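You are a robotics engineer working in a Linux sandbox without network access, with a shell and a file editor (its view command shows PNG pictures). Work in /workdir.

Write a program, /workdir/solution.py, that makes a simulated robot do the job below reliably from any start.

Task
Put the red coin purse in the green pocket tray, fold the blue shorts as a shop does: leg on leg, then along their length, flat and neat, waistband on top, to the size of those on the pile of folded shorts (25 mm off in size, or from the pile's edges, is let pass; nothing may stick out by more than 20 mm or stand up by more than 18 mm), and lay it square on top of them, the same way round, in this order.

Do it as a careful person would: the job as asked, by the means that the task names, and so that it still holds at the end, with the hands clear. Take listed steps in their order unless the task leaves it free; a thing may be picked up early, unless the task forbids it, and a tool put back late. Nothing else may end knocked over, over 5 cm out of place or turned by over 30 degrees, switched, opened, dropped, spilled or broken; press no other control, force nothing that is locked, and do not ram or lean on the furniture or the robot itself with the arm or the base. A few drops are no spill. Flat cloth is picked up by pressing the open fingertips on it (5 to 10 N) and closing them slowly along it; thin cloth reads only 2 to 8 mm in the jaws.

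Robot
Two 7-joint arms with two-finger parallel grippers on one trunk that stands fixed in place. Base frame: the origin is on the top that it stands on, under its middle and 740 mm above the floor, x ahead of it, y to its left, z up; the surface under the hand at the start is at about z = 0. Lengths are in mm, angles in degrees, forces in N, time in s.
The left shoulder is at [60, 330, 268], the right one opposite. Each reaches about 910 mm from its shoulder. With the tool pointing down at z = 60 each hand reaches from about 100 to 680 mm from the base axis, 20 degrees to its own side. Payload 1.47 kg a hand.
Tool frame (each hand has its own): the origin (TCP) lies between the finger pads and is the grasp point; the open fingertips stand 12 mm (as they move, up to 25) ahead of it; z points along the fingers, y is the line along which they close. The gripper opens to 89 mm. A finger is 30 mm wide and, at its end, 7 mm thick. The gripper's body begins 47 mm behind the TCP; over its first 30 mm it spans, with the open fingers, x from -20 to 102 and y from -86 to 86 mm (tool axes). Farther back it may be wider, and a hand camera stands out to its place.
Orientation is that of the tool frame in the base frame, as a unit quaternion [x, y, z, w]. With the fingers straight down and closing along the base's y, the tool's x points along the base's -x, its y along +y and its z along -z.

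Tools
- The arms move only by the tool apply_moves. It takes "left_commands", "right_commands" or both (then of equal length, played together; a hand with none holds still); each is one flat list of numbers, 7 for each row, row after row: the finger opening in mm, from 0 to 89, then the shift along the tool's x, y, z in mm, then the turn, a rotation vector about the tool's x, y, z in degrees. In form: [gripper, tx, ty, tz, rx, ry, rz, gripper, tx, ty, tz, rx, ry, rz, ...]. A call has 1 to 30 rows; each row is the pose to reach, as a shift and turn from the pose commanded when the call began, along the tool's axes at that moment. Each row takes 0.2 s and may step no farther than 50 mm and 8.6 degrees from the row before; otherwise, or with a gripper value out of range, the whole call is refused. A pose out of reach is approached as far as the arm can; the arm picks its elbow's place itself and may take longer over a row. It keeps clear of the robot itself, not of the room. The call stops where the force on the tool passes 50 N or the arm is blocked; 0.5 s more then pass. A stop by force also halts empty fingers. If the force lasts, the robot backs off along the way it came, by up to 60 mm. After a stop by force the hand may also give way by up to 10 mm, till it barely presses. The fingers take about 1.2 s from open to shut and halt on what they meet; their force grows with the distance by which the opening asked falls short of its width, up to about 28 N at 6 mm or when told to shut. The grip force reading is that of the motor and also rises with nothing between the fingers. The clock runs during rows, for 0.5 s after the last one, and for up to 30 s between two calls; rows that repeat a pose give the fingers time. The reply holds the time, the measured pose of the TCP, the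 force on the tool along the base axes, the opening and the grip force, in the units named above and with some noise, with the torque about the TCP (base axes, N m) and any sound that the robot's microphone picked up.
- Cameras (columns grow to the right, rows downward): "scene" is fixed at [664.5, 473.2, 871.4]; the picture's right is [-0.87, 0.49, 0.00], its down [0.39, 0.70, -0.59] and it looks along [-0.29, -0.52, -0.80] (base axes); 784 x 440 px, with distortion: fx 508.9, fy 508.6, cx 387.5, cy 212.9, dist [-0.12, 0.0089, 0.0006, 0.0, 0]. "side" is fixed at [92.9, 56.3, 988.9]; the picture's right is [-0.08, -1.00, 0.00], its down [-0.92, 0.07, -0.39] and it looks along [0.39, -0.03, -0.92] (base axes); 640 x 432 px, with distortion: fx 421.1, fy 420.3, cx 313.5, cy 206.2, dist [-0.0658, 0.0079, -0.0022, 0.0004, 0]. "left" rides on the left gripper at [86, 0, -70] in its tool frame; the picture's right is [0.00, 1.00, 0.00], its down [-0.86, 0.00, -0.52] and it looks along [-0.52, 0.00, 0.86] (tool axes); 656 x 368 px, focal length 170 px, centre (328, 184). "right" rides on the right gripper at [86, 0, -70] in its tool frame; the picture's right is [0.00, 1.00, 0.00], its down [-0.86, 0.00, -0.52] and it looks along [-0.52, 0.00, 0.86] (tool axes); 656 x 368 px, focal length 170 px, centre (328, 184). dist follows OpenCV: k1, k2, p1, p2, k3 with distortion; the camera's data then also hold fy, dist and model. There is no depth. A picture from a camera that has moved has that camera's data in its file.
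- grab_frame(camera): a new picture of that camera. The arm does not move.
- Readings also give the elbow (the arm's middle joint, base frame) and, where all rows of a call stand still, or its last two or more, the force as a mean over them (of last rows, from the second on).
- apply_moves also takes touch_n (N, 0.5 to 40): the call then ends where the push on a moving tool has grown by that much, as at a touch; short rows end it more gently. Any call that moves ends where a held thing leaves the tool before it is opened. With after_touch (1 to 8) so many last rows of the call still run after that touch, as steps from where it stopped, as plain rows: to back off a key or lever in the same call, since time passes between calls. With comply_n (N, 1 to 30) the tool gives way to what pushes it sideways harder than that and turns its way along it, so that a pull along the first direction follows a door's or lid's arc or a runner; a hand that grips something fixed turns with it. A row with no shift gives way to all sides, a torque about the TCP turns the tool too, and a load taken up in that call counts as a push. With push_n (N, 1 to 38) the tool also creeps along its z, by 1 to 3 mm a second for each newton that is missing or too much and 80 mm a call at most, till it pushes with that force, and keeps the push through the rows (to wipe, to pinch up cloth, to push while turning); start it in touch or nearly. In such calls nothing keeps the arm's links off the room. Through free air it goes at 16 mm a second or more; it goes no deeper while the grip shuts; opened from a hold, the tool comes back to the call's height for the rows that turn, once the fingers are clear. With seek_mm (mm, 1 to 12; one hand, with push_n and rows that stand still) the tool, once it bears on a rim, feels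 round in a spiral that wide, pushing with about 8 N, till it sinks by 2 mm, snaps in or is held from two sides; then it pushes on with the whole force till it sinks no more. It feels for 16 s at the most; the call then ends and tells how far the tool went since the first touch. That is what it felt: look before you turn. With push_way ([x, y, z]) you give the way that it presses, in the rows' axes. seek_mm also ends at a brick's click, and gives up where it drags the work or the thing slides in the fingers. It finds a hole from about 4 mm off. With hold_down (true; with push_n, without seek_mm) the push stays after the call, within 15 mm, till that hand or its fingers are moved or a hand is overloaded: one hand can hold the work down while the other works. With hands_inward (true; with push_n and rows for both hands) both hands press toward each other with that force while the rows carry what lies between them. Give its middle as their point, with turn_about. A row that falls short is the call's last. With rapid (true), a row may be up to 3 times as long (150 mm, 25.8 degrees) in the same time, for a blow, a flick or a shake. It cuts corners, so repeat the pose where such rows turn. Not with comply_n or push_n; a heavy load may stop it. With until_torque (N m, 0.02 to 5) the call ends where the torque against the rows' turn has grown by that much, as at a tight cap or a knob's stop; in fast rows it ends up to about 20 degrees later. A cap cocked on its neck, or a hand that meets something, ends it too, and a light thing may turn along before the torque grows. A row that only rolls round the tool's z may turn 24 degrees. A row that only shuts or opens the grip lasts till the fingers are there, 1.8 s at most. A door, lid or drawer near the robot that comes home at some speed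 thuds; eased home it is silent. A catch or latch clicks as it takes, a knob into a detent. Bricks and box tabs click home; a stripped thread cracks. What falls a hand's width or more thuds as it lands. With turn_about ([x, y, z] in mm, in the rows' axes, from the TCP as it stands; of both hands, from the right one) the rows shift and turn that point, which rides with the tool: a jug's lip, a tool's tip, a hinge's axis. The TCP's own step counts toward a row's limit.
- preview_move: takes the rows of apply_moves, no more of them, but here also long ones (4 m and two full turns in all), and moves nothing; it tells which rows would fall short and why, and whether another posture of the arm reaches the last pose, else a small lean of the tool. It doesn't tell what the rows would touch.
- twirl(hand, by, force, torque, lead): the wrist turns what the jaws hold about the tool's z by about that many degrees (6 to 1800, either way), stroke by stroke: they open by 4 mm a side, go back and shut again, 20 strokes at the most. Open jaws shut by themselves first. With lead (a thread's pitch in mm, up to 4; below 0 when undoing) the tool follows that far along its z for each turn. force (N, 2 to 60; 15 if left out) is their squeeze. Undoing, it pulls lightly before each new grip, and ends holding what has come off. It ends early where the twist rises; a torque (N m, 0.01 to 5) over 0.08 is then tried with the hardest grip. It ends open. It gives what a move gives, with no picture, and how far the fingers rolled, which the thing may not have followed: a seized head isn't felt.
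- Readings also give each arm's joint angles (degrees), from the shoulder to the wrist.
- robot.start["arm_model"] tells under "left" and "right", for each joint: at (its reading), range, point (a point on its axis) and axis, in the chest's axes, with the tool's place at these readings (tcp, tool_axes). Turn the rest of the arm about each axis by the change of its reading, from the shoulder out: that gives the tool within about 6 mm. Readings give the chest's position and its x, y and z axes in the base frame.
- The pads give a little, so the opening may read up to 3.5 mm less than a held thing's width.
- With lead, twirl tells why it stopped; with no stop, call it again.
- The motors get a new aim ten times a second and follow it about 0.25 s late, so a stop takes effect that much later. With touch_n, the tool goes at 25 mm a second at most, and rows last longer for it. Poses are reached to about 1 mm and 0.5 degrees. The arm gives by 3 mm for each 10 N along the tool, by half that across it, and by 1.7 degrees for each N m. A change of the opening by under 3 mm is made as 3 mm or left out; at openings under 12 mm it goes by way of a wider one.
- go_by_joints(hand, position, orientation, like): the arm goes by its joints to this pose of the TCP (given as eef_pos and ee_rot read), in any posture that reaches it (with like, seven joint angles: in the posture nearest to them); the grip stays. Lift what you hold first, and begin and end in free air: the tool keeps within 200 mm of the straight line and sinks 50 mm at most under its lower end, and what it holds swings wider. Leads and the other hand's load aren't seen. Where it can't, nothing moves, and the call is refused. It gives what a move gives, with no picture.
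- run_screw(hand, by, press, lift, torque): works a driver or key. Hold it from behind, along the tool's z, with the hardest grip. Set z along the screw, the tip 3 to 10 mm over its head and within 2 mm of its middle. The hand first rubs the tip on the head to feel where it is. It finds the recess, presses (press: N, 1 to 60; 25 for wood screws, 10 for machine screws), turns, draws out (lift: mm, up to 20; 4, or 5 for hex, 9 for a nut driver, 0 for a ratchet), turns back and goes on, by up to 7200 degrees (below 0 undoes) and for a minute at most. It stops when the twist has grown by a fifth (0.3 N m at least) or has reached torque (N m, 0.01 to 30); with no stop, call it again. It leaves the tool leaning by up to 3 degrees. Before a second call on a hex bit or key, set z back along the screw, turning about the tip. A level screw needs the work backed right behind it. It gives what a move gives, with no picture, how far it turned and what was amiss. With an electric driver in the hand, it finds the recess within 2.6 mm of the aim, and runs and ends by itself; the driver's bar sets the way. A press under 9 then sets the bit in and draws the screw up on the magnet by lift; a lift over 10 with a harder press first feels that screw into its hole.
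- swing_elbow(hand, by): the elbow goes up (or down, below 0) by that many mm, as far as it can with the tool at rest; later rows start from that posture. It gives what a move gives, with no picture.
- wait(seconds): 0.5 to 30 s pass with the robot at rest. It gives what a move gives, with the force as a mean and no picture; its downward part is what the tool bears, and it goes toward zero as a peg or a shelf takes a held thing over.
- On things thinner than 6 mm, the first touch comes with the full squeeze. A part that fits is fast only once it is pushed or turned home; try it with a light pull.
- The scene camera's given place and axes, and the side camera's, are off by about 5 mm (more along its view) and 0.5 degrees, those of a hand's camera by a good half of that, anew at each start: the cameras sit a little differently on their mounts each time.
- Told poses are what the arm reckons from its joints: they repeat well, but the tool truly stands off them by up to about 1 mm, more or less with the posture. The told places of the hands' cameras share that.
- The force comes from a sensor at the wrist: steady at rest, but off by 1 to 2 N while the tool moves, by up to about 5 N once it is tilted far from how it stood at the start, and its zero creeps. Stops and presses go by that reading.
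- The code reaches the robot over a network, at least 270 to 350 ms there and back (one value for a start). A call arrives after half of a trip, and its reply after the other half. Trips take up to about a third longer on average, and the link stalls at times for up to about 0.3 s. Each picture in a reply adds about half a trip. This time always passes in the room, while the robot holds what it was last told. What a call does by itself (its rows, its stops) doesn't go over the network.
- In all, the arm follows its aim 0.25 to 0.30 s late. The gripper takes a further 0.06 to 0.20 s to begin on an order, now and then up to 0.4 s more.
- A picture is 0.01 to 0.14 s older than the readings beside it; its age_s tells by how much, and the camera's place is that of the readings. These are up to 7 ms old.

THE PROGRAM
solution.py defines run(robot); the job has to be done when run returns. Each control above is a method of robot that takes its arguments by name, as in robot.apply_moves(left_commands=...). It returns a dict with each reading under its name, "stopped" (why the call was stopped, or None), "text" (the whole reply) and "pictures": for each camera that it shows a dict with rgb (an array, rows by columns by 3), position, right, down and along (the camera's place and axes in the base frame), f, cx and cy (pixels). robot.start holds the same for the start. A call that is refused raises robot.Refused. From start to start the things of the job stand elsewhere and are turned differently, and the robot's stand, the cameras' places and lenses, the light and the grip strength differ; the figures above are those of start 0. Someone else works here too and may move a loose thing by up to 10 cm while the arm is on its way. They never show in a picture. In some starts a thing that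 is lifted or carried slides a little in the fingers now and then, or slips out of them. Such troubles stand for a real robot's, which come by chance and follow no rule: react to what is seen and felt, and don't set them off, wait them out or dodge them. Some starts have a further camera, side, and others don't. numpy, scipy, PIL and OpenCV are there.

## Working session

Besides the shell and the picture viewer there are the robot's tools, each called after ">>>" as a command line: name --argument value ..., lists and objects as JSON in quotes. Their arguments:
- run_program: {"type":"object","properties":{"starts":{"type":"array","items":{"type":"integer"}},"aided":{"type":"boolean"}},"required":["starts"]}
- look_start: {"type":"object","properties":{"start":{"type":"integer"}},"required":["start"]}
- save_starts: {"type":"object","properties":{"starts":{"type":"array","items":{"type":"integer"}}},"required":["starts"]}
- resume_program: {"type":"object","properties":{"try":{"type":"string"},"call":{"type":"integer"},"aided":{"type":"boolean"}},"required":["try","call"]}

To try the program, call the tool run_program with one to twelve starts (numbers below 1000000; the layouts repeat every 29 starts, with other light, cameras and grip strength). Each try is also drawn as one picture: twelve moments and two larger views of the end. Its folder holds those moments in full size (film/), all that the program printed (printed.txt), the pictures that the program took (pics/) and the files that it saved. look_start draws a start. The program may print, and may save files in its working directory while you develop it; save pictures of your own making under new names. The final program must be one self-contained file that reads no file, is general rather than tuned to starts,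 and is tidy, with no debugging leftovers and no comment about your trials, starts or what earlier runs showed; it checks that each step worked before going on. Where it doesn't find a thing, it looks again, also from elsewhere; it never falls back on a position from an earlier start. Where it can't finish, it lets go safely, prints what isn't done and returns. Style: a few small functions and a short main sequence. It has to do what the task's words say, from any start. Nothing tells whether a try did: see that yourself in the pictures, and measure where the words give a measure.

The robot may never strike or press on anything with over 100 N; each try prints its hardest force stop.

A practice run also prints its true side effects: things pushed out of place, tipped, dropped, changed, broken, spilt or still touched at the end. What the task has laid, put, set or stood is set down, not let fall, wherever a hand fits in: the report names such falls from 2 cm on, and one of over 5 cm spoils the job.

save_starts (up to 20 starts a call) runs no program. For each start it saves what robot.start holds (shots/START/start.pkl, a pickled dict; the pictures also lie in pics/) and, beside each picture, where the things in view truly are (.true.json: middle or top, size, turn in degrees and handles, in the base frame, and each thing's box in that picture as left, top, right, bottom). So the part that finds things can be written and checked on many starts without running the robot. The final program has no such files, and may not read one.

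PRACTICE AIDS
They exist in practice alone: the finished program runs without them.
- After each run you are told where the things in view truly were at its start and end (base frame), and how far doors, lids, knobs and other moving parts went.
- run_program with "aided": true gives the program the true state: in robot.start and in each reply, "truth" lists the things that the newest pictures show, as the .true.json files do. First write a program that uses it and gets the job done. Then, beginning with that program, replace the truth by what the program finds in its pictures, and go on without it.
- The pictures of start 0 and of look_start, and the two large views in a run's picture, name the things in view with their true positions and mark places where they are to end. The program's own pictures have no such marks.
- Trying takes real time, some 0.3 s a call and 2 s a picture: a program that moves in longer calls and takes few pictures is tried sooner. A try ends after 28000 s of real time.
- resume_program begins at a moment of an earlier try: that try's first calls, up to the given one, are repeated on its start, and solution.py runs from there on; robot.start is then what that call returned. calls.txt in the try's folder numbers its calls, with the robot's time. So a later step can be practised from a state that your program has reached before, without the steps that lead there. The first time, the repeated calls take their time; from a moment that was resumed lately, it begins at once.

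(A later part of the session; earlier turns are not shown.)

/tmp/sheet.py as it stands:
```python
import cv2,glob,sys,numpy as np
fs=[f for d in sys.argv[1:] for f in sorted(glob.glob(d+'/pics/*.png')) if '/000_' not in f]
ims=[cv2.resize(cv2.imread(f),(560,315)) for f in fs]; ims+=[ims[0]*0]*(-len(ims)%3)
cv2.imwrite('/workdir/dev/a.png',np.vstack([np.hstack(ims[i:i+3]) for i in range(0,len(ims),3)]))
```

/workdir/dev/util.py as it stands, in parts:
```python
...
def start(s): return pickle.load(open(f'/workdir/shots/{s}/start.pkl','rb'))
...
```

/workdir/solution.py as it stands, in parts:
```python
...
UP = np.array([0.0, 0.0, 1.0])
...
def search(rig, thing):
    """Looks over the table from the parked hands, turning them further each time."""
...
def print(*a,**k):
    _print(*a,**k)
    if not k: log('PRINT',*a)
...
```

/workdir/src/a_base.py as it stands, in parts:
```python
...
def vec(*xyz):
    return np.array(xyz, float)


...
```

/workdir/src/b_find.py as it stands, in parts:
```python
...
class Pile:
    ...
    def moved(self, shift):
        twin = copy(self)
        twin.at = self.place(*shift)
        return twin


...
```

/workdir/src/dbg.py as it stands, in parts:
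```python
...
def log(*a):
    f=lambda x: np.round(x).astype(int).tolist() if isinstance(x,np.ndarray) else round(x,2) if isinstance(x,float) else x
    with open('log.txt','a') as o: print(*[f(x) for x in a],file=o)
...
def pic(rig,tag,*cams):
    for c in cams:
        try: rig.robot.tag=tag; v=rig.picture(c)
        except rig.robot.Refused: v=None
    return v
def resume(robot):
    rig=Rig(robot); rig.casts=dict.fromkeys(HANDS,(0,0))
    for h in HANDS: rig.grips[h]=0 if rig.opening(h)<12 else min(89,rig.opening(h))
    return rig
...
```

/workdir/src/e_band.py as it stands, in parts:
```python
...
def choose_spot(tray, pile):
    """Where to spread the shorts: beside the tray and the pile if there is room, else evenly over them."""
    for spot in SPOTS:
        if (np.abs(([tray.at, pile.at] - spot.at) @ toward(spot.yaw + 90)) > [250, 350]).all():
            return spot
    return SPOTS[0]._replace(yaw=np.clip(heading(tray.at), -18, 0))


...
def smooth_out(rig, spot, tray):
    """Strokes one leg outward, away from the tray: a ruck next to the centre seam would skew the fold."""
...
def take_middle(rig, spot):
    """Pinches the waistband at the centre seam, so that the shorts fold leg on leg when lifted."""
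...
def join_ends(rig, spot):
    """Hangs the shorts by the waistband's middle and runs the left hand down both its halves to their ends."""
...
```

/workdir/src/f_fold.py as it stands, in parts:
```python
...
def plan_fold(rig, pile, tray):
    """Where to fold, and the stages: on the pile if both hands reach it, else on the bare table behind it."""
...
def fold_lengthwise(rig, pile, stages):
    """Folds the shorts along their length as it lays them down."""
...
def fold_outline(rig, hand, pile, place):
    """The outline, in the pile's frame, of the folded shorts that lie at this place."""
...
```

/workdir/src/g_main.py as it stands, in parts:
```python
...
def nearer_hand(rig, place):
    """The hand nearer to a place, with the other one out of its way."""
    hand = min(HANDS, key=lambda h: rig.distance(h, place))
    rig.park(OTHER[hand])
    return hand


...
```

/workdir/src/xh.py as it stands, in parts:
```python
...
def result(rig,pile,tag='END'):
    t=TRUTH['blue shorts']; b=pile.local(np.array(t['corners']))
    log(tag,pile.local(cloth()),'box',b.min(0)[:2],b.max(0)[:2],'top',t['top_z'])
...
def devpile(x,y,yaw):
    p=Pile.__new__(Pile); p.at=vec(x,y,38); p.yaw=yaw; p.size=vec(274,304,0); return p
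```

View /workdir/dev/a.png

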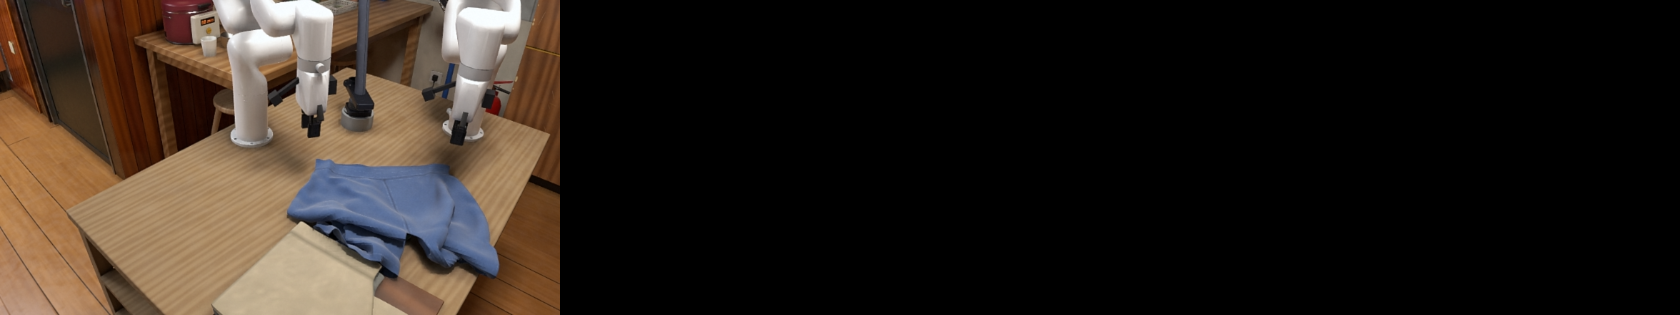

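```bash
cd /workdir/src; cat > x34.py <<'E'
from types import SimpleNamespace as NS
CASE={244:((463,-66),(666,-202,-42)),245:((471,-53),(655,-219,-44)),250:((373,196),(625,218,2)),246:((382,175),(617,209,1))}[244]
def run(robot):
    rig=resume(robot)
    tray=NS(at=vec(*CASE[0],19),outline=vec(*CASE[0],19)[None])
    pile=devpile(*CASE[1]).moved([0,-3,0]); place,stages=plan_fold(rig,pile,tray); spot=choose_spot(tray,pile); log(spot.yaw)
    smooth_out(rig,spot,tray)
    take_middle(rig,spot)
    pic(rig,'pinched','scene')
    join_ends(rig,spot)
    pic(rig,'joined','scene')
    fold_lengthwise(rig,place,stages)
    hand=nearer_hand(rig,pile.at); o=fold_outline(rig,hand,pile,place); log('OUT',o.min(0),o.max(0)); result(rig,pile)
E
./mk x34.py
```

```text
(no output)
```

>>> resume_program --try "159_start244" --call 61 --aided true

```text
start 244: the program ran to its end; ended at 264 s after 49 calls; force stops 0; side effects: none; picture: runs/161_start244/film.png
truly, at the start (base frame, mm): red coin purse middle [381.0, -217.0, 10.0], turned 143.0 degrees; din dish top [463.0, -66.0, 4.0], turned 125.0 degrees; blue shorts middle [375.0, -540.0, 34.0], its own corners (two of the hem, then the upper outer ends) [[389.0, -584.0, 1.0], [496.0, -511.0, 1.0], [442.0, -422.0, 5.0], [302.0, -475.0, 2.0]], the middle of its top edge [429.0, -484.0, 1.0], 18% lying open; green pocket tray middle [463.0, -66.0, 11.0], turned 125.0 degrees; folded beige shorts middle [666.0, -202.0, 30.0], turned 48.0 degrees; folded grey shorts middle [688.0, -206.0, 14.0], turned 46.0 degrees; linen board middle [670.0, -201.0, 3.0], turned 47.0 degrees
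truly, at the end (base frame, mm): red coin purse middle [463.0, -67.0, 14.0], turned -146.0 degrees; din dish top [463.0, -65.0, 4.0], turned 125.0 degrees; blue shorts middle [659.0, -211.0, 52.0], its own corners (two of the hem, then the upper outer ends) [[692.0, -59.0, 41.0], [756.0, -67.0, 29.0], [570.0, -79.0, 46.0], [595.0, -77.0, 36.0]], the middle of its top edge [467.0, -211.0, 37.0], 32% lying open; folded beige shorts middle [666.0, -202.0, 30.0], turned 48.0 degrees; folded grey shorts middle [688.0, -206.0, 14.0], turned 46.0 degrees; linen board middle [670.0, -201.0, 3.0], turned 47.0 degrees; green pocket tray middle [463.0, -65.0, 11.0], turned 125.0 degrees
```

```bash
cd /workdir; d=$(ls -dt runs/* | head -1); echo $d; cut -c1-190 $d/log.txt | grep -v "join_ends\|rock\|raise_el\|draw_out\|release" ; python3 /tmp/sheet.py $d
```

```text
runs/161_start244
PILE [664, -204, 38] -42 [274, 304, 0] [0, 0, 0] 0
-8.11
#1 [33s t=141] smooth_out L(511 142 84) o=40.0 F(-0 0 -0) q(6 16 18 123 -7 42 -90) 
#2 [51s t=145] smooth_out L(510 142 30) o=40.3 F(-0 0 1) q(7 23 16 124 -11 34 -88) stopped in row 13 (left hand): the force on the tool changed by as much as was asked; the commanded 
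#3 [100s t=151] smooth_out L(480 263 30) o=40.0 F(-0 0 -0) q(-6 14 14 138 -7 28 -104) 
#4 [107s t=152] smooth_out L(480 262 150) o=40.0 F(-0 -0 -0) q(-7 -3 16 134 1 49 -110) 
#5   pic0 scene stroke [[491,-193,35],[537,186,-26],[242,210,5],[212,-161,16],[230,20,2]] 66.0
#6 [112s t=155] smooth_out L(399 133 85) o=40.0 F(-0 -0 -0) q(3 -0 27 144 0 36 -88) 
#7 [118s t=159] smooth_out L(399 132 27) o=40.3 F(-0 0 2) q(4 10 25 145 -10 26 -81) stopped in row 13 (left hand): the force on the tool changed by as much as was asked; the commanded 
#8 [137s t=164] smooth_out L(381 236 27) o=40.0 F(0 -1 1) q(-5 1 21 157 -1 22 -101) 
#9 [144s t=167] smooth_out L(381 235 150) o=40.0 F(-0 0 -0) q(-2 -21 19 151 9 50 -109) 
#10   pic1 scene stroke [[491,-193,35],[499,189,-65],[236,287,5],[187,-89,17],[212,94,2]] 62.0
#11 [147s t=170] take_middle L(400 279 260) o=88.9 F(1 0 -0) q(-13 -45 10 156 36 51 -63) R(228 29 180) o=58.3 F(0 0 0) q(30 -14 38 138 1 52 79) 
#12   pic2 right take_middle [[491,-193,35],[499,189,-65],[236,287,5],[187,-89,17],[212,94,2]] 62.0
SEAM 4.58 -3 397.04
BAND [214, 101, 0] -9.93 [[-11, 187, 5], [6, -192, 17], [-1, -7, 2]]
#13 [149s t=173] take_middle R(254 95 38) o=86.4 F(-0 0 0) q(31 22 34 129 -21 34 89) 
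#14 [153s t=175] pinch R(254 96 17) o=86.4 F(-0 0 2) q(33 25 31 128 -24 32 92) stopped in row 7 (right hand): the force on the tool changed by as much as was asked; the commanded 
#15 [171s t=180] pinch R(255 96 28) o=9.7 F(-0 -0 7) q(32 23 32 129 -22 33 90) 
#16   pic3 scene pinched [[491,-193,35],[499,188,-67],[224,253,5],[171,-35,17],[215,100,31]] 62.0
#22   pic4 left tent [[387,-140,112],[534,-65,141],[480,51,474],[432,51,453],[430,-24,627]] 631.0
TENT [[-56, -40, 169], [-44, 8, 187], [-40, 3, -2]] 7.9
#25   pic5 scene joined [[382,-136,113],[538,-67,143],[442,60,468],[435,54,449],[429,-24,626]] 630.0
#26   pic6 left zip [[385,-137,112],[541,-71,143],[442,60,468],[435,54,449],[429,-24,626]] 630.0
WTOOL 26 [[-16, -1, -13], [-28, 5, 4], [161, 4, -37]] 5.0
#31 [365s t=220] fold_lengthwise L(686 -46 517) o=5.0 F(-10 -3 0) q(-95 -36 110 98 4 -24 -38) R(572 -144 554) o=8.3 F(11 2 -2) q(-20 -19 32 101 17 47 77) 
      ! ['left hand out of reach, approached as far as the arm can: row 1']
      ! ['right hand out of reach, approached as far as the arm can: row 1']
#34 [391s t=226] legs_askew 
#35   pic7 right legs_askew [[676,-68,76],[745,-76,94],[675,-27,514],[698,-24,504],[559,-113,558]] 565.0
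ASK -17.52
HANG [[-82, 109, 38], [-26, 149, 56], [-110, 139, 476], [-95, 157, 466], [-139, -2, 520]] box [-91, -103] [-16, 188] top 565.0
#36 [412s t=230] fold_lengthwise L(698 -32 516) o=5.0 F(-15 -6 1) q(-112 -27 140 94 33 -26 -82) R(582 -132 553) o=8.3 F(16 6 -2) q(-21 -16 35 99 14 47 80) 
#37 [442s t=235] fold_lengthwise L(737 -227 300) o=5.0 F(-5 -7 0) q(-119 -79 127 47 43 -18 -77) R(646 -372 307) o=6.1 F(6 7 -1) q(-17 4 -1 117 76 52 -19) 
      ! ['left hand out of reach, approached as far as the arm can: row 1']
      ! ['right hand out of reach, approached as far as the arm can: row 1']
#40   pic8 right r3 [[692,-58,40],[756,-68,30],[731,-207,301],[754,-204,295],[624,-347,307]] 312.0
TURN [[-77, 127, 2], [-23, 163, -8], [52, 43, 263], [67, 60, 257], [66, -133, 269]] box [-86, -141] [138, 146] top 312.0
#41 [488s t=242] fold_lengthwise L(580 -111 66) o=5.0 F(-2 -6 0) q(-109 -49 151 113 15 -26 -82) R(493 -254 74) o=6.1 F(4 5 -0) q(-4 4 11 147 115 21 -49) 
#47 [569s t=261] park* L(385 388 430) o=88.9 F(0 -0 0) q(6 -55 -9 139 -14 62 12) 
#48 [571s t=263] look* R(613 -215 270) o=88.9 F(1 0 -0) q(2 2 10 116 -0 40 0) 
#49   pic9 right top [[692,-59,41],[756,-67,29],[570,-79,46],[595,-77,36],[467,-211,37]] 78.0
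END [[-76, 127, 3], [-23, 164, -9], [-154, 30, 8], [-136, 48, -2], [-142, -137, -1]] box [-140, -147] [129, 151] top 78.0
SEEN [-153, -151] [130, 165]
OUT [-153, -151, 0] [130, 165, 0]
END [[-76, 127, 3], [-23, 164, -9], [-154, 30, 8], [-136, 48, -2], [-142, -137, -1]] box [-140, -147] [129, 151] top 78.0
```

View /workdir/dev/a.png

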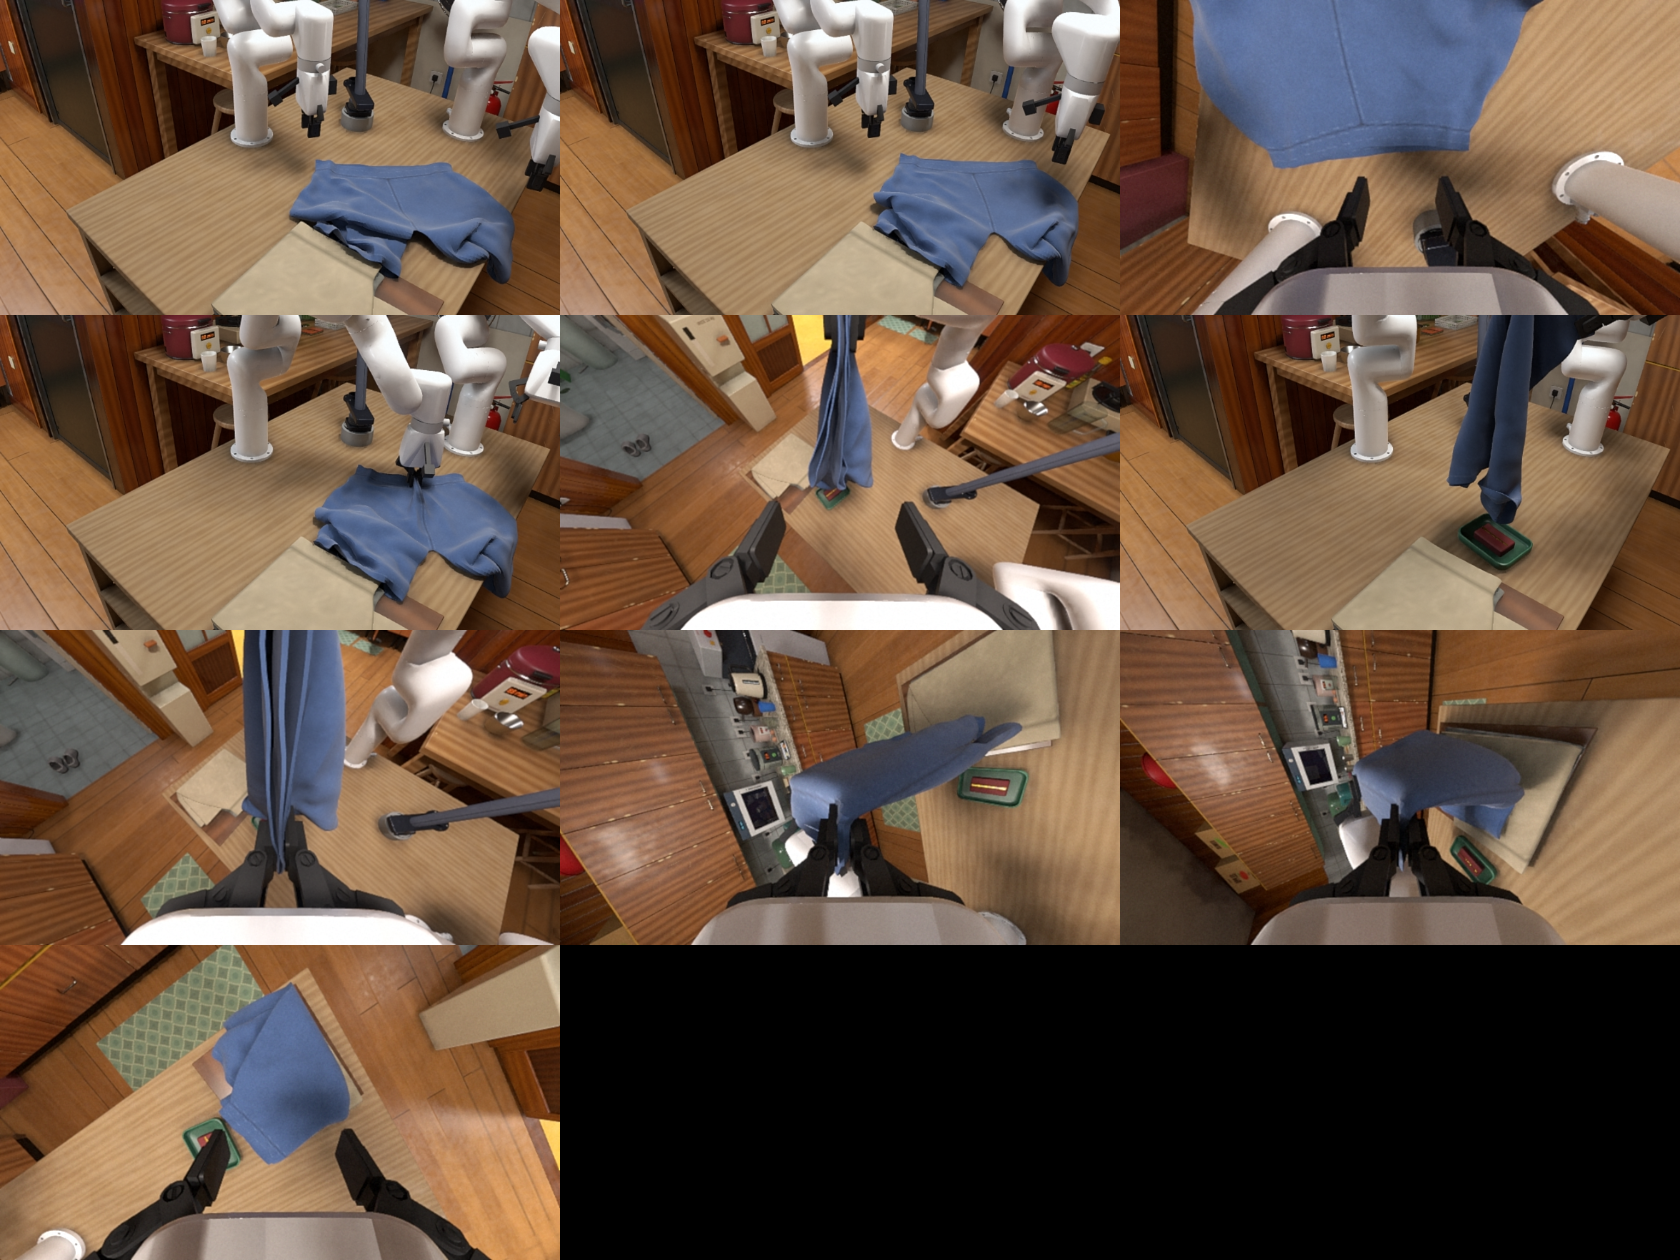

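```bash
cd /workdir; python3 - <<'E'
import glob,re,numpy as np,json
for d in sorted(glob.glob('runs/15[0-8]_*'))+sorted(glob.glob('runs/14[6-9]_*'))+['runs/161_start244']:
    try: L=open(d+'/log.txt').read()
    except OSError: continue
    E=re.findall(r'^END (\[\[.*?\]\]) box (\[.*?\]) (\[.*?\]) top (\S+)',L,re.M)
    if not E: continue
    y=re.search(r'14 \* UP, tool\((yaw[^)]*)\)',open(d+'/solution.py').read())
    B=re.search(r'^BAND (\[.*?\]) (\S+) (.*)$',L,re.M); T=re.search(r'^TENT (.*)$',L,re.M)
    c=np.array(json.loads(E[-1][0])); s=int(re.search(r'start(\d+)',d)[1])
    h=c[1]-c[0]; w=c[3]-c[2]
    if c[1][2]>c[0][2]: h=-h
    if c[3][2]>c[2][2]: w=-w
    print(d[5:],'L%d'%(s%29),y and y[1],'hem',h[:2],'w',w[:2],E[-1][1],E[-1][2],E[0][3],E[-1][3],B and B[2],B and json.loads(B[3])[2][:2])
E
```

```text
150_start119 L3 yaw + 0.4 hem [71 29] w [10 14] [-128, -158] [123, 159] 83.0 67.0 -11.89 [-4, 1]
150_start166 L21 yaw + 0.4 hem [72  2] w [13  5] [-131, -164] [130, 157] 93.0 67.0 -11.61 [-4, 1]
150_start174 L0 yaw + 0.4 hem [69 53] w [-5 -1] [-147, -168] [154, 191] 77.0 75.0 -6.53 [-7, 3]
150_start176 L2 yaw + 0.4 hem [ 54 -21] w [-2 11] [-128, -149] [149, 140] 82.0 69.0 5.15 [-2, -7]
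150_start178 L4 yaw + 0.4 hem [62 35] w [3 6] [-126, -144] [146, 157] 80.0 66.0 -3.71 [-1, -6]
150_start180 L6 yaw + 0.4 hem [ 55 -16] w [-2 15] [-130, -163] [143, 154] 75.0 66.0 -11.28 [-3, -8]
150_start182 L8 yaw + 0.4 hem [ 54 -25] w [-8 14] [-139, -148] [145, 137] 82.0 67.0 -1.0 [-2, -8]
150_start187 L13 yaw + 0.4 hem [52 31] w [ 0 -3] [-137, -138] [149, 149] 82.0 67.0 -3.13 [0, 1]
150_start191 L17 yaw + 0.4 hem [60  2] w [ 8 -2] [-138, -157] [134, 129] 85.0 71.0 -0.11 [-4, 6]
156_start132 L16 None hem [ -5 -83] w [-34 -11] [-120, -167] [112, 165] 38.0 66.0 0.69 [-1, -4]
156_start166 L21 None hem [66 27] w [11 -5] [-120, -164] [117, 182] 78.0 63.0 -8.98 [-4, -1]
156_start170 L25 None hem [70 36] w [6 9] [-134, -153] [142, 113] 89.0 73.0 -10.61 [-4, 1]
156_start174 L0 None hem [50 -1] w [ -8 -15] [-150, -173] [131, 114] 86.0 68.0 -0.18 [-6, 5]
156_start195 L21 None hem [-36  -6] w [-10 -25] [-120, -151] [125, 154] 79.0 65.0 -4.91 [-1, 2]
156_start196 L22 None hem [ 38 -44] w [-41 -30] [-132, -137] [149, 160] 83.0 72.0 -4.6 [-4, -1]
156_start197 L23 None hem [-77 -52] w [20  1] [-140, -190] [147, 139] 77.0 72.0 -5.53 [-5, 4]
156_start200 L26 None hem [41  2] w [ 3 10] [-126, -174] [139, 151] 83.0 70.0 4.8 [-2, -3]
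158_start216 L13 yaw + 1 hem [-76  10] w [-3  7] [-150, -169] [123, 149] 78.0 76.0 -2.73 [-2, -2]
158_start217 L14 yaw + 1 hem [ 37 -39] w [-26  -1] [-142, -150] [134, 169] 77.0 66.0 -17.18 [-3, 3]
158_start220 L17 yaw + 1 hem [40 23] w [ 1 -3] [-141, -151] [133, 170] 82.0 66.0 5.89 [-4, 1]
158_start221 L18 yaw + 1 hem [60 11] w [-13 -17] [-166, -131] [124, 122] 91.0 69.0 -12.56 [-4, 11]
158_start226 L23 yaw + 1 hem [ -90 -115] w [40 -4] [-138, -184] [136, 172] 83.0 71.0 -8.98 [-6, 2]
158_start228 L25 yaw + 1 hem [49 33] w [ 4 -1] [-126, -160] [131, 164] 81.0 72.0 -9.77 [-6, 1]
158_start232 L0 yaw + 1 hem [73 34] w [18  5] [-131, -161] [149, 137] 80.0 67.0 -11.41 [-4, 6]
158_start237 L5 yaw + 1 hem [58 14] w [7 2] [-147, -158] [143, 138] 81.0 69.0 -22.83 [-5, 4]
158_start240 L8 yaw + 1 hem [ 52 -25] w [-8  3] [-133, -157] [133, 145] 86.0 66.0 0.16 [-3, -5]
158_start261 L0 yaw + 1 hem [ 45 -36] w [-22   3] [-148, -165] [134, 141] 77.0 64.0 -16.21 [-8, 3]
147_start189 L15 yaw + 1 hem [ 41 -40] w [-8 10] [-140, -143] [129, 155] 77.0 77.0 None None
149_start189 L15 yaw + 1 hem [ 52 -30] w [-29  -1] [-131, -125] [150, 87] 97.0 97.0 None None
161_start244 L12 yaw + 1 hem [53 37] w [18 18] [-140, -147] [129, 151] 78.0 78.0 -9.93 [-1, -7]
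```

```bash
cd /workdir/src; cp old/v159/e_band.py e_band.py; ./fin; diff old/v159/solution.py ../solution.py; python3 ../dev/lint.py | grep -v '\[\]'; grep -nE "open\(|TRUTH|truth|#dev|pic\(|log\(" ../solution.py
```

```text
1069 ../solution.py
626c626
<     hand = min(HANDS, key=lambda h: rig.distance(h, heap_at) + 100 * SIDE[h])
---
>     hand = min(HANDS, key=lambda h: rig.distance(h, heap_at) + 50 * SIDE[h])
unused set()
284:        red, self.light, blue = cv2.split(np.log(cv2.GaussianBlur(self.rgb.astype(np.float32), (0, 0), 0.8) + 6))
```

>>> run_program --starts '[277,253,254,255,256,262,263,264,265,266,267,268]'

```text
start 277: the program ran to its end; ended at 457 s after 175 calls; force stops 0; side effects: none; picture: runs/162_start277/film.png
truly, at the start (base frame, mm): red coin purse middle [479.0, 297.0, 10.0], turned -145.0 degrees; din dish top [238.0, 429.0, 4.0], turned -135.0 degrees; blue shorts middle [772.0, 303.0, 34.0], its own corners (two of the hem, then the upper outer ends) [[809.0, 332.0, 1.0], [702.0, 406.0, 1.0], [638.0, 325.0, 5.0], [737.0, 212.0, 2.0]], the middle of its top edge [701.0, 335.0, 1.0], 18% lying open; folded beige shorts middle [422.0, 592.0, 30.0], turned 139.0 degrees; folded grey shorts middle [425.0, 613.0, 14.0], turned 136.0 degrees; linen board middle [420.0, 596.0, 3.0], turned 137.0 degrees; green pocket tray middle [238.0, 429.0, 11.0], turned -135.0 degrees
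truly, at the end (base frame, mm): red coin purse middle [239.0, 426.0, 14.0], turned 135.0 degrees; din dish top [238.0, 429.0, 4.0], turned -135.0 degrees; blue shorts middle [455.0, 574.0, 47.0], its own corners (two of the hem, then the upper outer ends) [[299.0, 606.0, 40.0], [258.0, 611.0, 41.0], [329.0, 492.0, 39.0], [330.0, 508.0, 51.0]], the middle of its top edge [475.0, 385.0, 57.0], 31% lying open

start 253: the program ran to its end; ended at 383 s after 131 calls; force stops 0; side effects: none; picture: runs/162_start253/film.png
truly, at the start (base frame, mm): red coin purse middle [379.0, -389.0, 10.0], turned 129.0 degrees; din dish top [498.0, -175.0, 4.0], turned 130.0 degrees; blue shorts middle [380.0, -654.0, 34.0], its own corners (two of the hem, then the upper outer ends) [[403.0, -695.0, 1.0], [492.0, -600.0, 1.0], [420.0, -524.0, 5.0], [295.0, -606.0, 2.0]], the middle of its top edge [421.0, -588.0, 1.0], 18% lying open; folded beige shorts middle [653.0, -359.0, 30.0], turned 49.0 degrees; folded grey shorts middle [674.0, -362.0, 14.0], turned 46.0 degrees; linen board middle [657.0, -357.0, 3.0], turned 47.0 degrees; green pocket tray middle [498.0, -175.0, 11.0], turned 130.0 degrees
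truly, at the end (base frame, mm): red coin purse middle [499.0, -171.0, 14.0], turned -140.0 degrees; din dish top [498.0, -175.0, 4.0], turned 130.0 degrees; blue shorts middle [647.0, -362.0, 48.0], its own corners (two of the hem, then the upper outer ends) [[657.0, -214.0, 22.0], [744.0, -236.0, 36.0], [551.0, -248.0, 53.0], [582.0, -253.0, 41.0]], the middle of its top edge [453.0, -382.0, 42.0], 33% lying open
Not done: fold the shorts and lay them on the pile (the shorts' edges are off those of the pile).

start 254: the program ran to its end; ended at 368 s after 120 calls; force stops 0; side effects: none; picture: runs/162_start254/film.png
truly, at the start (base frame, mm): red coin purse middle [322.0, -368.0, 10.0], turned 123.0 degrees; din dish top [429.0, -101.0, 4.0], turned 155.0 degrees; blue shorts middle [312.0, -611.0, 34.0], its own corners (two of the hem, then the upper outer ends) [[326.0, -655.0, 1.0], [432.0, -580.0, 1.0], [377.0, -492.0, 5.0], [238.0, -546.0, 2.0]], the middle of its top edge [365.0, -554.0, 1.0], 18% lying open; folded beige shorts middle [603.0, -295.0, 30.0], turned 47.0 degrees; green pocket tray middle [429.0, -101.0, 11.0], turned 155.0 degrees; folded grey shorts middle [626.0, -298.0, 14.0], turned 44.0 degrees; linen board middle [607.0, -294.0, 3.0], turned 45.0 degrees
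truly, at the end (base frame, mm): red coin purse middle [429.0, -102.0, 14.0], turned 66.0 degrees; din dish top [429.0, -101.0, 4.0], turned 155.0 degrees; blue shorts middle [597.0, -319.0, 47.0], its own corners (two of the hem, then the upper outer ends) [[657.0, -155.0, 49.0], [682.0, -195.0, 40.0], [523.0, -187.0, 55.0], [513.0, -183.0, 37.0]], the middle of its top edge [396.0, -319.0, 46.0], 32% lying open

start 255: the program ran to its end; ended at 217 s after 80 calls; force stops 0; side effects: none; picture: runs/162_start255/film.png
truly, at the start (base frame, mm): red coin purse middle [453.0, 14.0, 10.0], turned -175.0 degrees; din dish top [383.0, 177.0, 4.0], turned 174.0 degrees; blue shorts middle [691.0, -207.0, 34.0], its own corners (two of the hem, then the upper outer ends) [[737.0, -211.0, 1.0], [711.0, -84.0, 1.0], [608.0, -99.0, 5.0], [602.0, -249.0, 2.0]], the middle of its top edge [660.0, -135.0, 1.0], 18% lying open; green pocket tray middle [383.0, 177.0, 11.0], turned 174.0 degrees; folded beige shorts middle [617.0, 227.0, 30.0], turned 92.0 degrees; folded grey shorts middle [635.0, 241.0, 14.0], turned 90.0 degrees
truly, at the end (base frame, mm): red coin purse middle [385.0, 181.0, 14.0], turned -96.0 degrees; din dish top [383.0, 177.0, 4.0], turned 174.0 degrees; blue shorts middle [405.0, -55.0, 29.0], its own corners (two of the hem, then the upper outer ends) [[330.0, -100.0, 2.0], [414.0, -77.0, 1.0], [449.0, 95.0, 2.0], [400.0, 83.0, 2.0]], the middle of its top edge [501.0, -6.0, 32.0], 18% lying open
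Not done: fold the shorts and lay them on the pile (the ends of the waistband could not be joined).

start 256: the program ran to its end; ended at 226 s after 105 calls; force stops 0; side effects: none; picture: runs/162_start256/film.png
truly, at the start (base frame, mm): red coin purse middle [326.0, -329.0, 10.0], turned 165.0 degrees; din dish top [411.0, -134.0, 4.0], turned 137.0 degrees; blue shorts middle [296.0, -627.0, 34.0], its own corners (two of the hem, then the upper outer ends) [[323.0, -665.0, 1.0], [402.0, -562.0, 1.0], [324.0, -494.0, 5.0], [206.0, -587.0, 2.0]], the middle of its top edge [331.0, -557.0, 1.0], 18% lying open; green pocket tray middle [411.0, -134.0, 11.0], turned 137.0 degrees
truly, at the end (base frame, mm): red coin purse middle [411.0, -134.0, 14.0], turned -133.0 degrees; din dish top [411.0, -134.0, 4.0], turned 137.0 degrees; blue shorts middle [443.0, -61.0, 25.0], its own corners (two of the hem, then the upper outer ends) [[398.0, 53.0, 1.0], [596.0, -80.0, 9.0], [349.0, 66.0, 1.0], [238.0, -116.0, 9.0]], the middle of its top edge [379.0, -12.0, 5.0], 29% lying open
Not done: fold the shorts and lay them on the pile (stopped in row 9 (right hand): the held thing left the tool; the commanded pose is now the measured one).

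start 262: the program ran to its end; ended at 386 s after 135 calls; force stops 0; side effects: none; picture: runs/162_start262/film.png
truly, at the start (base frame, mm): red coin purse middle [208.0, -128.0, 10.0], turned 142.0 degrees; din dish top [370.0, 121.0, 4.0], turned 149.0 degrees; blue shorts middle [295.0, -381.0, 34.0], its own corners (two of the hem, then the upper outer ends) [[320.0, -421.0, 1.0], [405.0, -323.0, 1.0], [331.0, -250.0, 6.0], [208.0, -336.0, 2.0]], the middle of its top edge [334.0, -313.0, 1.0], 18% lying open; folded beige shorts middle [517.0, -83.0, 30.0], turned 44.0 degrees; folded grey shorts middle [539.0, -88.0, 14.0], turned 41.0 degrees; linen board middle [522.0, -82.0, 3.0], turned 43.0 degrees; green pocket tray middle [370.0, 121.0, 11.0], turned 149.0 degrees
truly, at the end (base frame, mm): red coin purse middle [370.0, 122.0, 14.0], turned 59.0 degrees; din dish top [370.0, 121.0, 4.0], turned 149.0 degrees; blue shorts middle [518.0, -91.0, 47.0], its own corners (two of the hem, then the upper outer ends) [[587.0, 67.0, 43.0], [620.0, 37.0, 32.0], [434.0, 49.0, 51.0], [432.0, 34.0, 34.0]], the middle of its top edge [309.0, -90.0, 48.0], 33% lying open

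start 263: the program ran to its end; ended at 377 s after 123 calls; force stops 0; side effects: none; picture: runs/162_start263/film.png
truly, at the start (base frame, mm): red coin purse middle [323.0, -221.0, 10.0], turned 144.0 degrees; din dish top [438.0, 50.0, 4.0], turned 126.0 degrees; blue shorts middle [325.0, -497.0, 34.0], its own corners (two of the hem, then the upper outer ends) [[351.0, -536.0, 1.0], [434.0, -436.0, 1.0], [357.0, -365.0, 5.0], [237.0, -455.0, 2.0]], the middle of its top edge [362.0, -428.0, 1.0], 18% lying open; green pocket tray middle [438.0, 50.0, 11.0], turned 126.0 degrees; folded beige shorts middle [599.0, -144.0, 30.0], turned 50.0 degrees; folded grey shorts middle [620.0, -147.0, 14.0], turned 48.0 degrees; linen board middle [604.0, -142.0, 3.0], turned 49.0 degrees
truly, at the end (base frame, mm): red coin purse middle [438.0, 49.0, 14.0], turned -145.0 degrees; din dish top [438.0, 50.0, 4.0], turned 126.0 degrees; blue shorts middle [600.0, -163.0, 48.0], its own corners (two of the hem, then the upper outer ends) [[664.0, -4.0, 45.0], [698.0, -25.0, 37.0], [503.0, -36.0, 54.0], [517.0, -39.0, 39.0]], the middle of its top edge [400.0, -181.0, 45.0], 33% lying open
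Not done: fold the shorts and lay them on the pile (the shorts' edges are off those of the pile).

start 264: the program ran to its end; ended at 365 s after 120 calls; force stops 0; side effects: none; picture: runs/162_start264/film.png
truly, at the start (base frame, mm): red coin purse middle [383.0, -444.0, 10.0], turned 132.0 degrees; din dish top [454.0, -200.0, 4.0], turned 131.0 degrees; blue shorts middle [416.0, -709.0, 34.0], its own corners (two of the hem, then the upper outer ends) [[444.0, -746.0, 1.0], [520.0, -640.0, 1.0], [440.0, -575.0, 5.0], [325.0, -671.0, 2.0]], the middle of its top edge [448.0, -638.0, 1.0], 18% lying open; green pocket tray middle [454.0, -200.0, 11.0], turned 131.0 degrees; folded beige shorts middle [655.0, -358.0, 30.0], turned 43.0 degrees; folded grey shorts middle [677.0, -365.0, 14.0], turned 41.0 degrees; linen board middle [660.0, -357.0, 3.0], turned 42.0 degrees
truly, at the end (base frame, mm): red coin purse middle [453.0, -199.0, 14.0], turned -138.0 degrees; din dish top [454.0, -200.0, 4.0], turned 131.0 degrees; blue shorts middle [647.0, -375.0, 48.0], its own corners (two of the hem, then the upper outer ends) [[697.0, -217.0, 37.0], [755.0, -246.0, 39.0], [573.0, -246.0, 52.0], [580.0, -241.0, 38.0]], the middle of its top edge [451.0, -372.0, 47.0], 33% lying open

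start 265: the program ran to its end; ended at 352 s after 120 calls; force stops 0; side effects: none; picture: runs/162_start265/film.png
truly, at the start (base frame, mm): red coin purse middle [362.0, -324.0, 10.0], turned 133.0 degrees; din dish top [521.0, -79.0, 4.0], turned 148.0 degrees; blue shorts middle [415.0, -639.0, 34.0], its own corners (two of the hem, then the upper outer ends) [[443.0, -676.0, 1.0], [520.0, -571.0, 1.0], [440.0, -505.0, 5.0], [324.0, -600.0, 2.0]], the middle of its top edge [448.0, -568.0, 1.0], 18% lying open; green pocket tray middle [521.0, -79.0, 11.0], turned 148.0 degrees; folded beige shorts middle [664.0, -282.0, 30.0], turned 49.0 degrees
truly, at the end (base frame, mm): red coin purse middle [525.0, -77.0, 14.0], turned 58.0 degrees; din dish top [522.0, -78.0, 4.0], turned 148.0 degrees; blue shorts middle [668.0, -306.0, 47.0], its own corners (two of the hem, then the upper outer ends) [[701.0, -131.0, 41.0], [741.0, -167.0, 40.0], [586.0, -184.0, 53.0], [577.0, -179.0, 41.0]], the middle of its top edge [465.0, -327.0, 46.0], 33% lying open

start 266: the program ran to its end; ended at 346 s after 122 calls; force stops 0; side effects: none; picture: runs/162_start266/film.png
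truly, at the start (base frame, mm): red coin purse middle [447.0, 10.0, 10.0], turned -150.0 degrees; din dish top [370.0, 157.0, 4.0], turned -170.0 degrees; blue shorts middle [639.0, -218.0, 34.0], its own corners (two of the hem, then the upper outer ends) [[682.0, -237.0, 1.0], [698.0, -108.0, 1.0], [595.0, -89.0, 5.0], [542.0, -229.0, 2.0]], the middle of its top edge [634.0, -140.0, 1.0], 18% lying open; green pocket tray middle [370.0, 157.0, 11.0], turned -170.0 degrees; folded beige shorts middle [619.0, 233.0, 30.0], turned 90.0 degrees; folded grey shorts middle [638.0, 247.0, 14.0], turned 88.0 degrees; linen board middle [621.0, 237.0, 3.0], turned 89.0 degrees
truly, at the end (base frame, mm): red coin purse middle [370.0, 161.0, 14.0], turned -81.0 degrees; din dish top [370.0, 157.0, 4.0], turned -170.0 degrees; blue shorts middle [622.0, 215.0, 47.0], its own corners (two of the hem, then the upper outer ends) [[541.0, 353.0, 41.0], [624.0, 401.0, 16.0], [469.0, 268.0, 50.0], [488.0, 268.0, 40.0]], the middle of its top edge [473.0, 89.0, 48.0], 34% lying open

start 267: the program ran to its end; ended at 350 s after 120 calls; force stops 0; side effects: none; picture: runs/162_start267/film.png
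truly, at the start (base frame, mm): red coin purse middle [308.0, -361.0, 10.0], turned 161.0 degrees; din dish top [374.0, -154.0, 4.0], turned 164.0 degrees; blue shorts middle [297.0, -616.0, 34.0], its own corners (two of the hem, then the upper outer ends) [[309.0, -661.0, 1.0], [420.0, -594.0, 1.0], [371.0, -502.0, 5.0], [228.0, -547.0, 2.0]], the middle of its top edge [355.0, -563.0, 1.0], 18% lying open; green pocket tray middle [374.0, -154.0, 11.0], turned 164.0 degrees; folded beige shorts middle [582.0, -308.0, 30.0], turned 47.0 degrees; folded grey shorts middle [605.0, -311.0, 14.0], turned 44.0 degrees; linen board middle [586.0, -307.0, 3.0], turned 46.0 degrees
truly, at the end (base frame, mm): red coin purse middle [375.0, -155.0, 14.0], turned -105.0 degrees; din dish top [374.0, -154.0, 4.0], turned 165.0 degrees; blue shorts middle [579.0, -322.0, 47.0], its own corners (two of the hem, then the upper outer ends) [[652.0, -147.0, 41.0], [664.0, -216.0, 41.0], [508.0, -197.0, 53.0], [490.0, -188.0, 33.0]], the middle of its top edge [378.0, -332.0, 47.0], 32% lying open; folded beige shorts middle [582.0, -308.0, 30.0], turned 47.0 degrees

start 268: the program ran to its end; ended at 358 s after 120 calls; force stops 0; side effects: none; picture: runs/162_start268/film.png
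truly, at the start (base frame, mm): red coin purse middle [340.0, -341.0, 10.0], turned 115.0 degrees; din dish top [422.0, -88.0, 4.0], turned 152.0 degrees; blue shorts middle [347.0, -622.0, 34.0], its own corners (two of the hem, then the upper outer ends) [[373.0, -660.0, 1.0], [454.0, -559.0, 1.0], [377.0, -489.0, 5.0], [258.0, -581.0, 2.0]], the middle of its top edge [383.0, -552.0, 1.0], 18% lying open; green pocket tray middle [422.0, -88.0, 11.0], turned 152.0 degrees; folded beige shorts middle [586.0, -278.0, 30.0], turned 45.0 degrees; folded grey shorts middle [609.0, -282.0, 14.0], turned 42.0 degrees; linen board middle [591.0, -276.0, 3.0], turned 44.0 degrees
truly, at the end (base frame, mm): red coin purse middle [419.0, -84.0, 14.0], turned 62.0 degrees; din dish top [421.0, -87.0, 4.0], turned 152.0 degrees; blue shorts middle [588.0, -283.0, 47.0], its own corners (two of the hem, then the upper outer ends) [[655.0, -117.0, 46.0], [690.0, -171.0, 39.0], [506.0, -153.0, 53.0], [507.0, -142.0, 28.0]], the middle of its top edge [388.0, -278.0, 42.0], 32% lying open
Not done: fold the shorts and lay them on the pile (the shorts' edges are off those of the pile).
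```

```bash
cd /workdir; for d in runs/162_*; do echo "$d: $(cat $d/printed.txt | tr '\n' '|')"; done; cd dev; python3 un.py 370 4 last '162_*'
```

```text
runs/162_start253: Not done: fold the shorts and lay them on the pile (the shorts' edges are off those of the pile).|
runs/162_start254: 
runs/162_start255: Not done: fold the shorts and lay them on the pile (the ends of the waistband could not be joined).|
runs/162_start256: Not done: fold the shorts and lay them on the pile (stopped in row 9 (right hand): the held thing left the tool; the commanded pose is now the measured one).|
runs/162_start262: 
runs/162_start263: Not done: fold the shorts and lay them on the pile (the shorts' edges are off those of the pile).|
runs/162_start264: 
runs/162_start265: 
runs/162_start266: 
runs/162_start267: 
runs/162_start268: Not done: fold the shorts and lay them on the pile (the shorts' edges are off those of the pile).|
runs/162_start277: 
253 [-150. -152.] [131. 180.] [281. 332.]
254 [-138. -170.] [144. 148.] [282. 318.]
262 [-159. -159.] [141. 170.] [300. 329.]
263 [-143. -156.] [146. 184.] [290. 340.]
264 [-139. -165.] [134. 165.] [273. 330.]
265 [-128. -160.] [143. 161.] [270. 321.]
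266 [-149. -158.] [146. 163.] [295. 321.]
267 [-143. -156.] [137. 171.] [279. 326.]
268 [-153. -150.] [136. 180.] [288. 330.]
277 [-134. -181.] [134. 136.] [267. 317.]
```

View /workdir/dev/a.png

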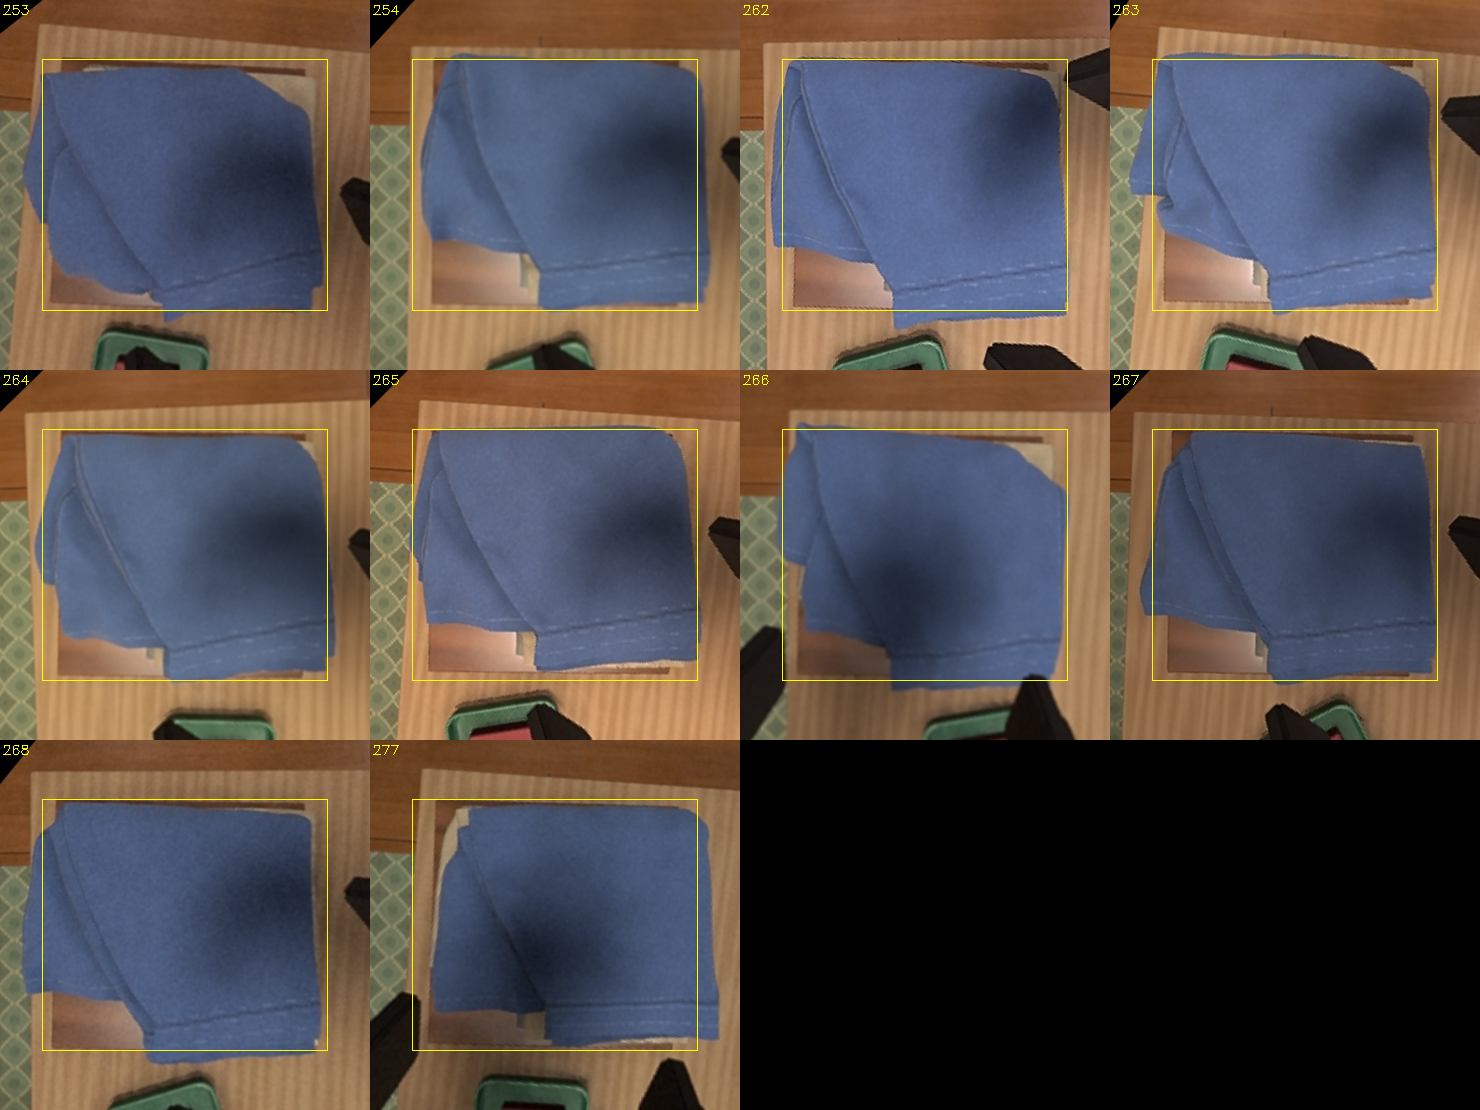

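```bash
cd /workdir; python3 - <<'E'
import cv2,glob,numpy as np
rows=[]
for s in (255,256):
    d=f'/workdir/runs/162_start{s}'
    fs=sorted(glob.glob(d+'/film/*'))[7:]+sorted(glob.glob(d+'/pics/*.png'))[-1:]
    print([f.split('/')[-1] for f in fs])
    ims=[cv2.putText(cv2.resize(cv2.imread(f),(500,300)),f'{s} '+f.split('/')[-1],(4,16),0,.5,(0,255,255),1) for f in fs]
    rows+=[np.hstack(ims[:3]),np.hstack(ims[3:6])]
cv2.imwrite('/workdir/dev/b.png',np.vstack(rows))
E
for s in 255 256; do tail -16 runs/162_start$s/calls.txt | tr '\n' ';'; echo; done; cmp solution.py runs/162_start264/solution.py && echo same_as_tested; cd dev; timeout 60 python3 un.py 100 6 last '159_*'; for d in ../runs/162_*; do echo -n "${d##*start}:$(ls $d/pics/*.png | grep -vc /000_) "; done
```

```text
['07_119s.png', '08_136s.png', '09_154s.png', '10_184s.png', '11_217s.png', '087_right.png']
['07_119s.png', '08_142s.png', '09_172s.png', '10_196s.png', '11_226s.png', '124_left.png']
65 153.8 s apply_moves;66 154.1 s grab_frame;67 156.4 s apply_moves;68 158.6 s apply_moves;69 162.2 s apply_moves;70 164.9 s go_by_joints;71 165.2 s preview_move;72 171.6 s apply_moves;73 172.8 s apply_moves;74 176.6 s wait;75 183.6 s apply_moves;76 187.0 s apply_moves;77 206.9 s apply_moves;78 209.6 s apply_moves;79 213.3 s go_by_joints;80 216.6 s go_by_joints;
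90 194.2 s grab_frame;91 195.6 s apply_moves;92 196.0 s grab_frame;93 197.5 s apply_moves;94 197.9 s grab_frame;95 200.1 s apply_moves;96 200.4 s grab_frame;97 202.0 s apply_moves;98 202.4 s grab_frame;99 206.0 s apply_moves;100 208.2 s apply_moves;101 214.2 s apply_moves;102 216.7 s apply_moves;103 219.4 s apply_moves;104 222.8 s go_by_joints;105 225.5 s go_by_joints;
same_as_tested
241 [-142. -159.] [141. 165.] [283. 324.]
242 [-139. -149.] [153. 168.] [292. 316.]
243 [-150. -153.] [137. 157.] [287. 310.]
244 [-138. -174.] [132. 159.] [270. 333.]
245 [-133. -179.] [136. 163.] [269. 343.]
246 [-131. -157.] [163. 169.] [294. 325.]
247 [-132. -156.] [153. 165.] [285. 320.]
249 [-138. -170.] [149. 149.] [286. 319.]
250 [-153. -160.] [124. 143.] [278. 304.]
251 [-134. -161.] [150. 158.] [284. 319.]
252 [-134. -154.] [140. 154.] [274. 308.]
253:21 254:18 255:15 256:25 262:24 263:19 264:18 265:18 266:19 267:18 268:18 277:38 
```

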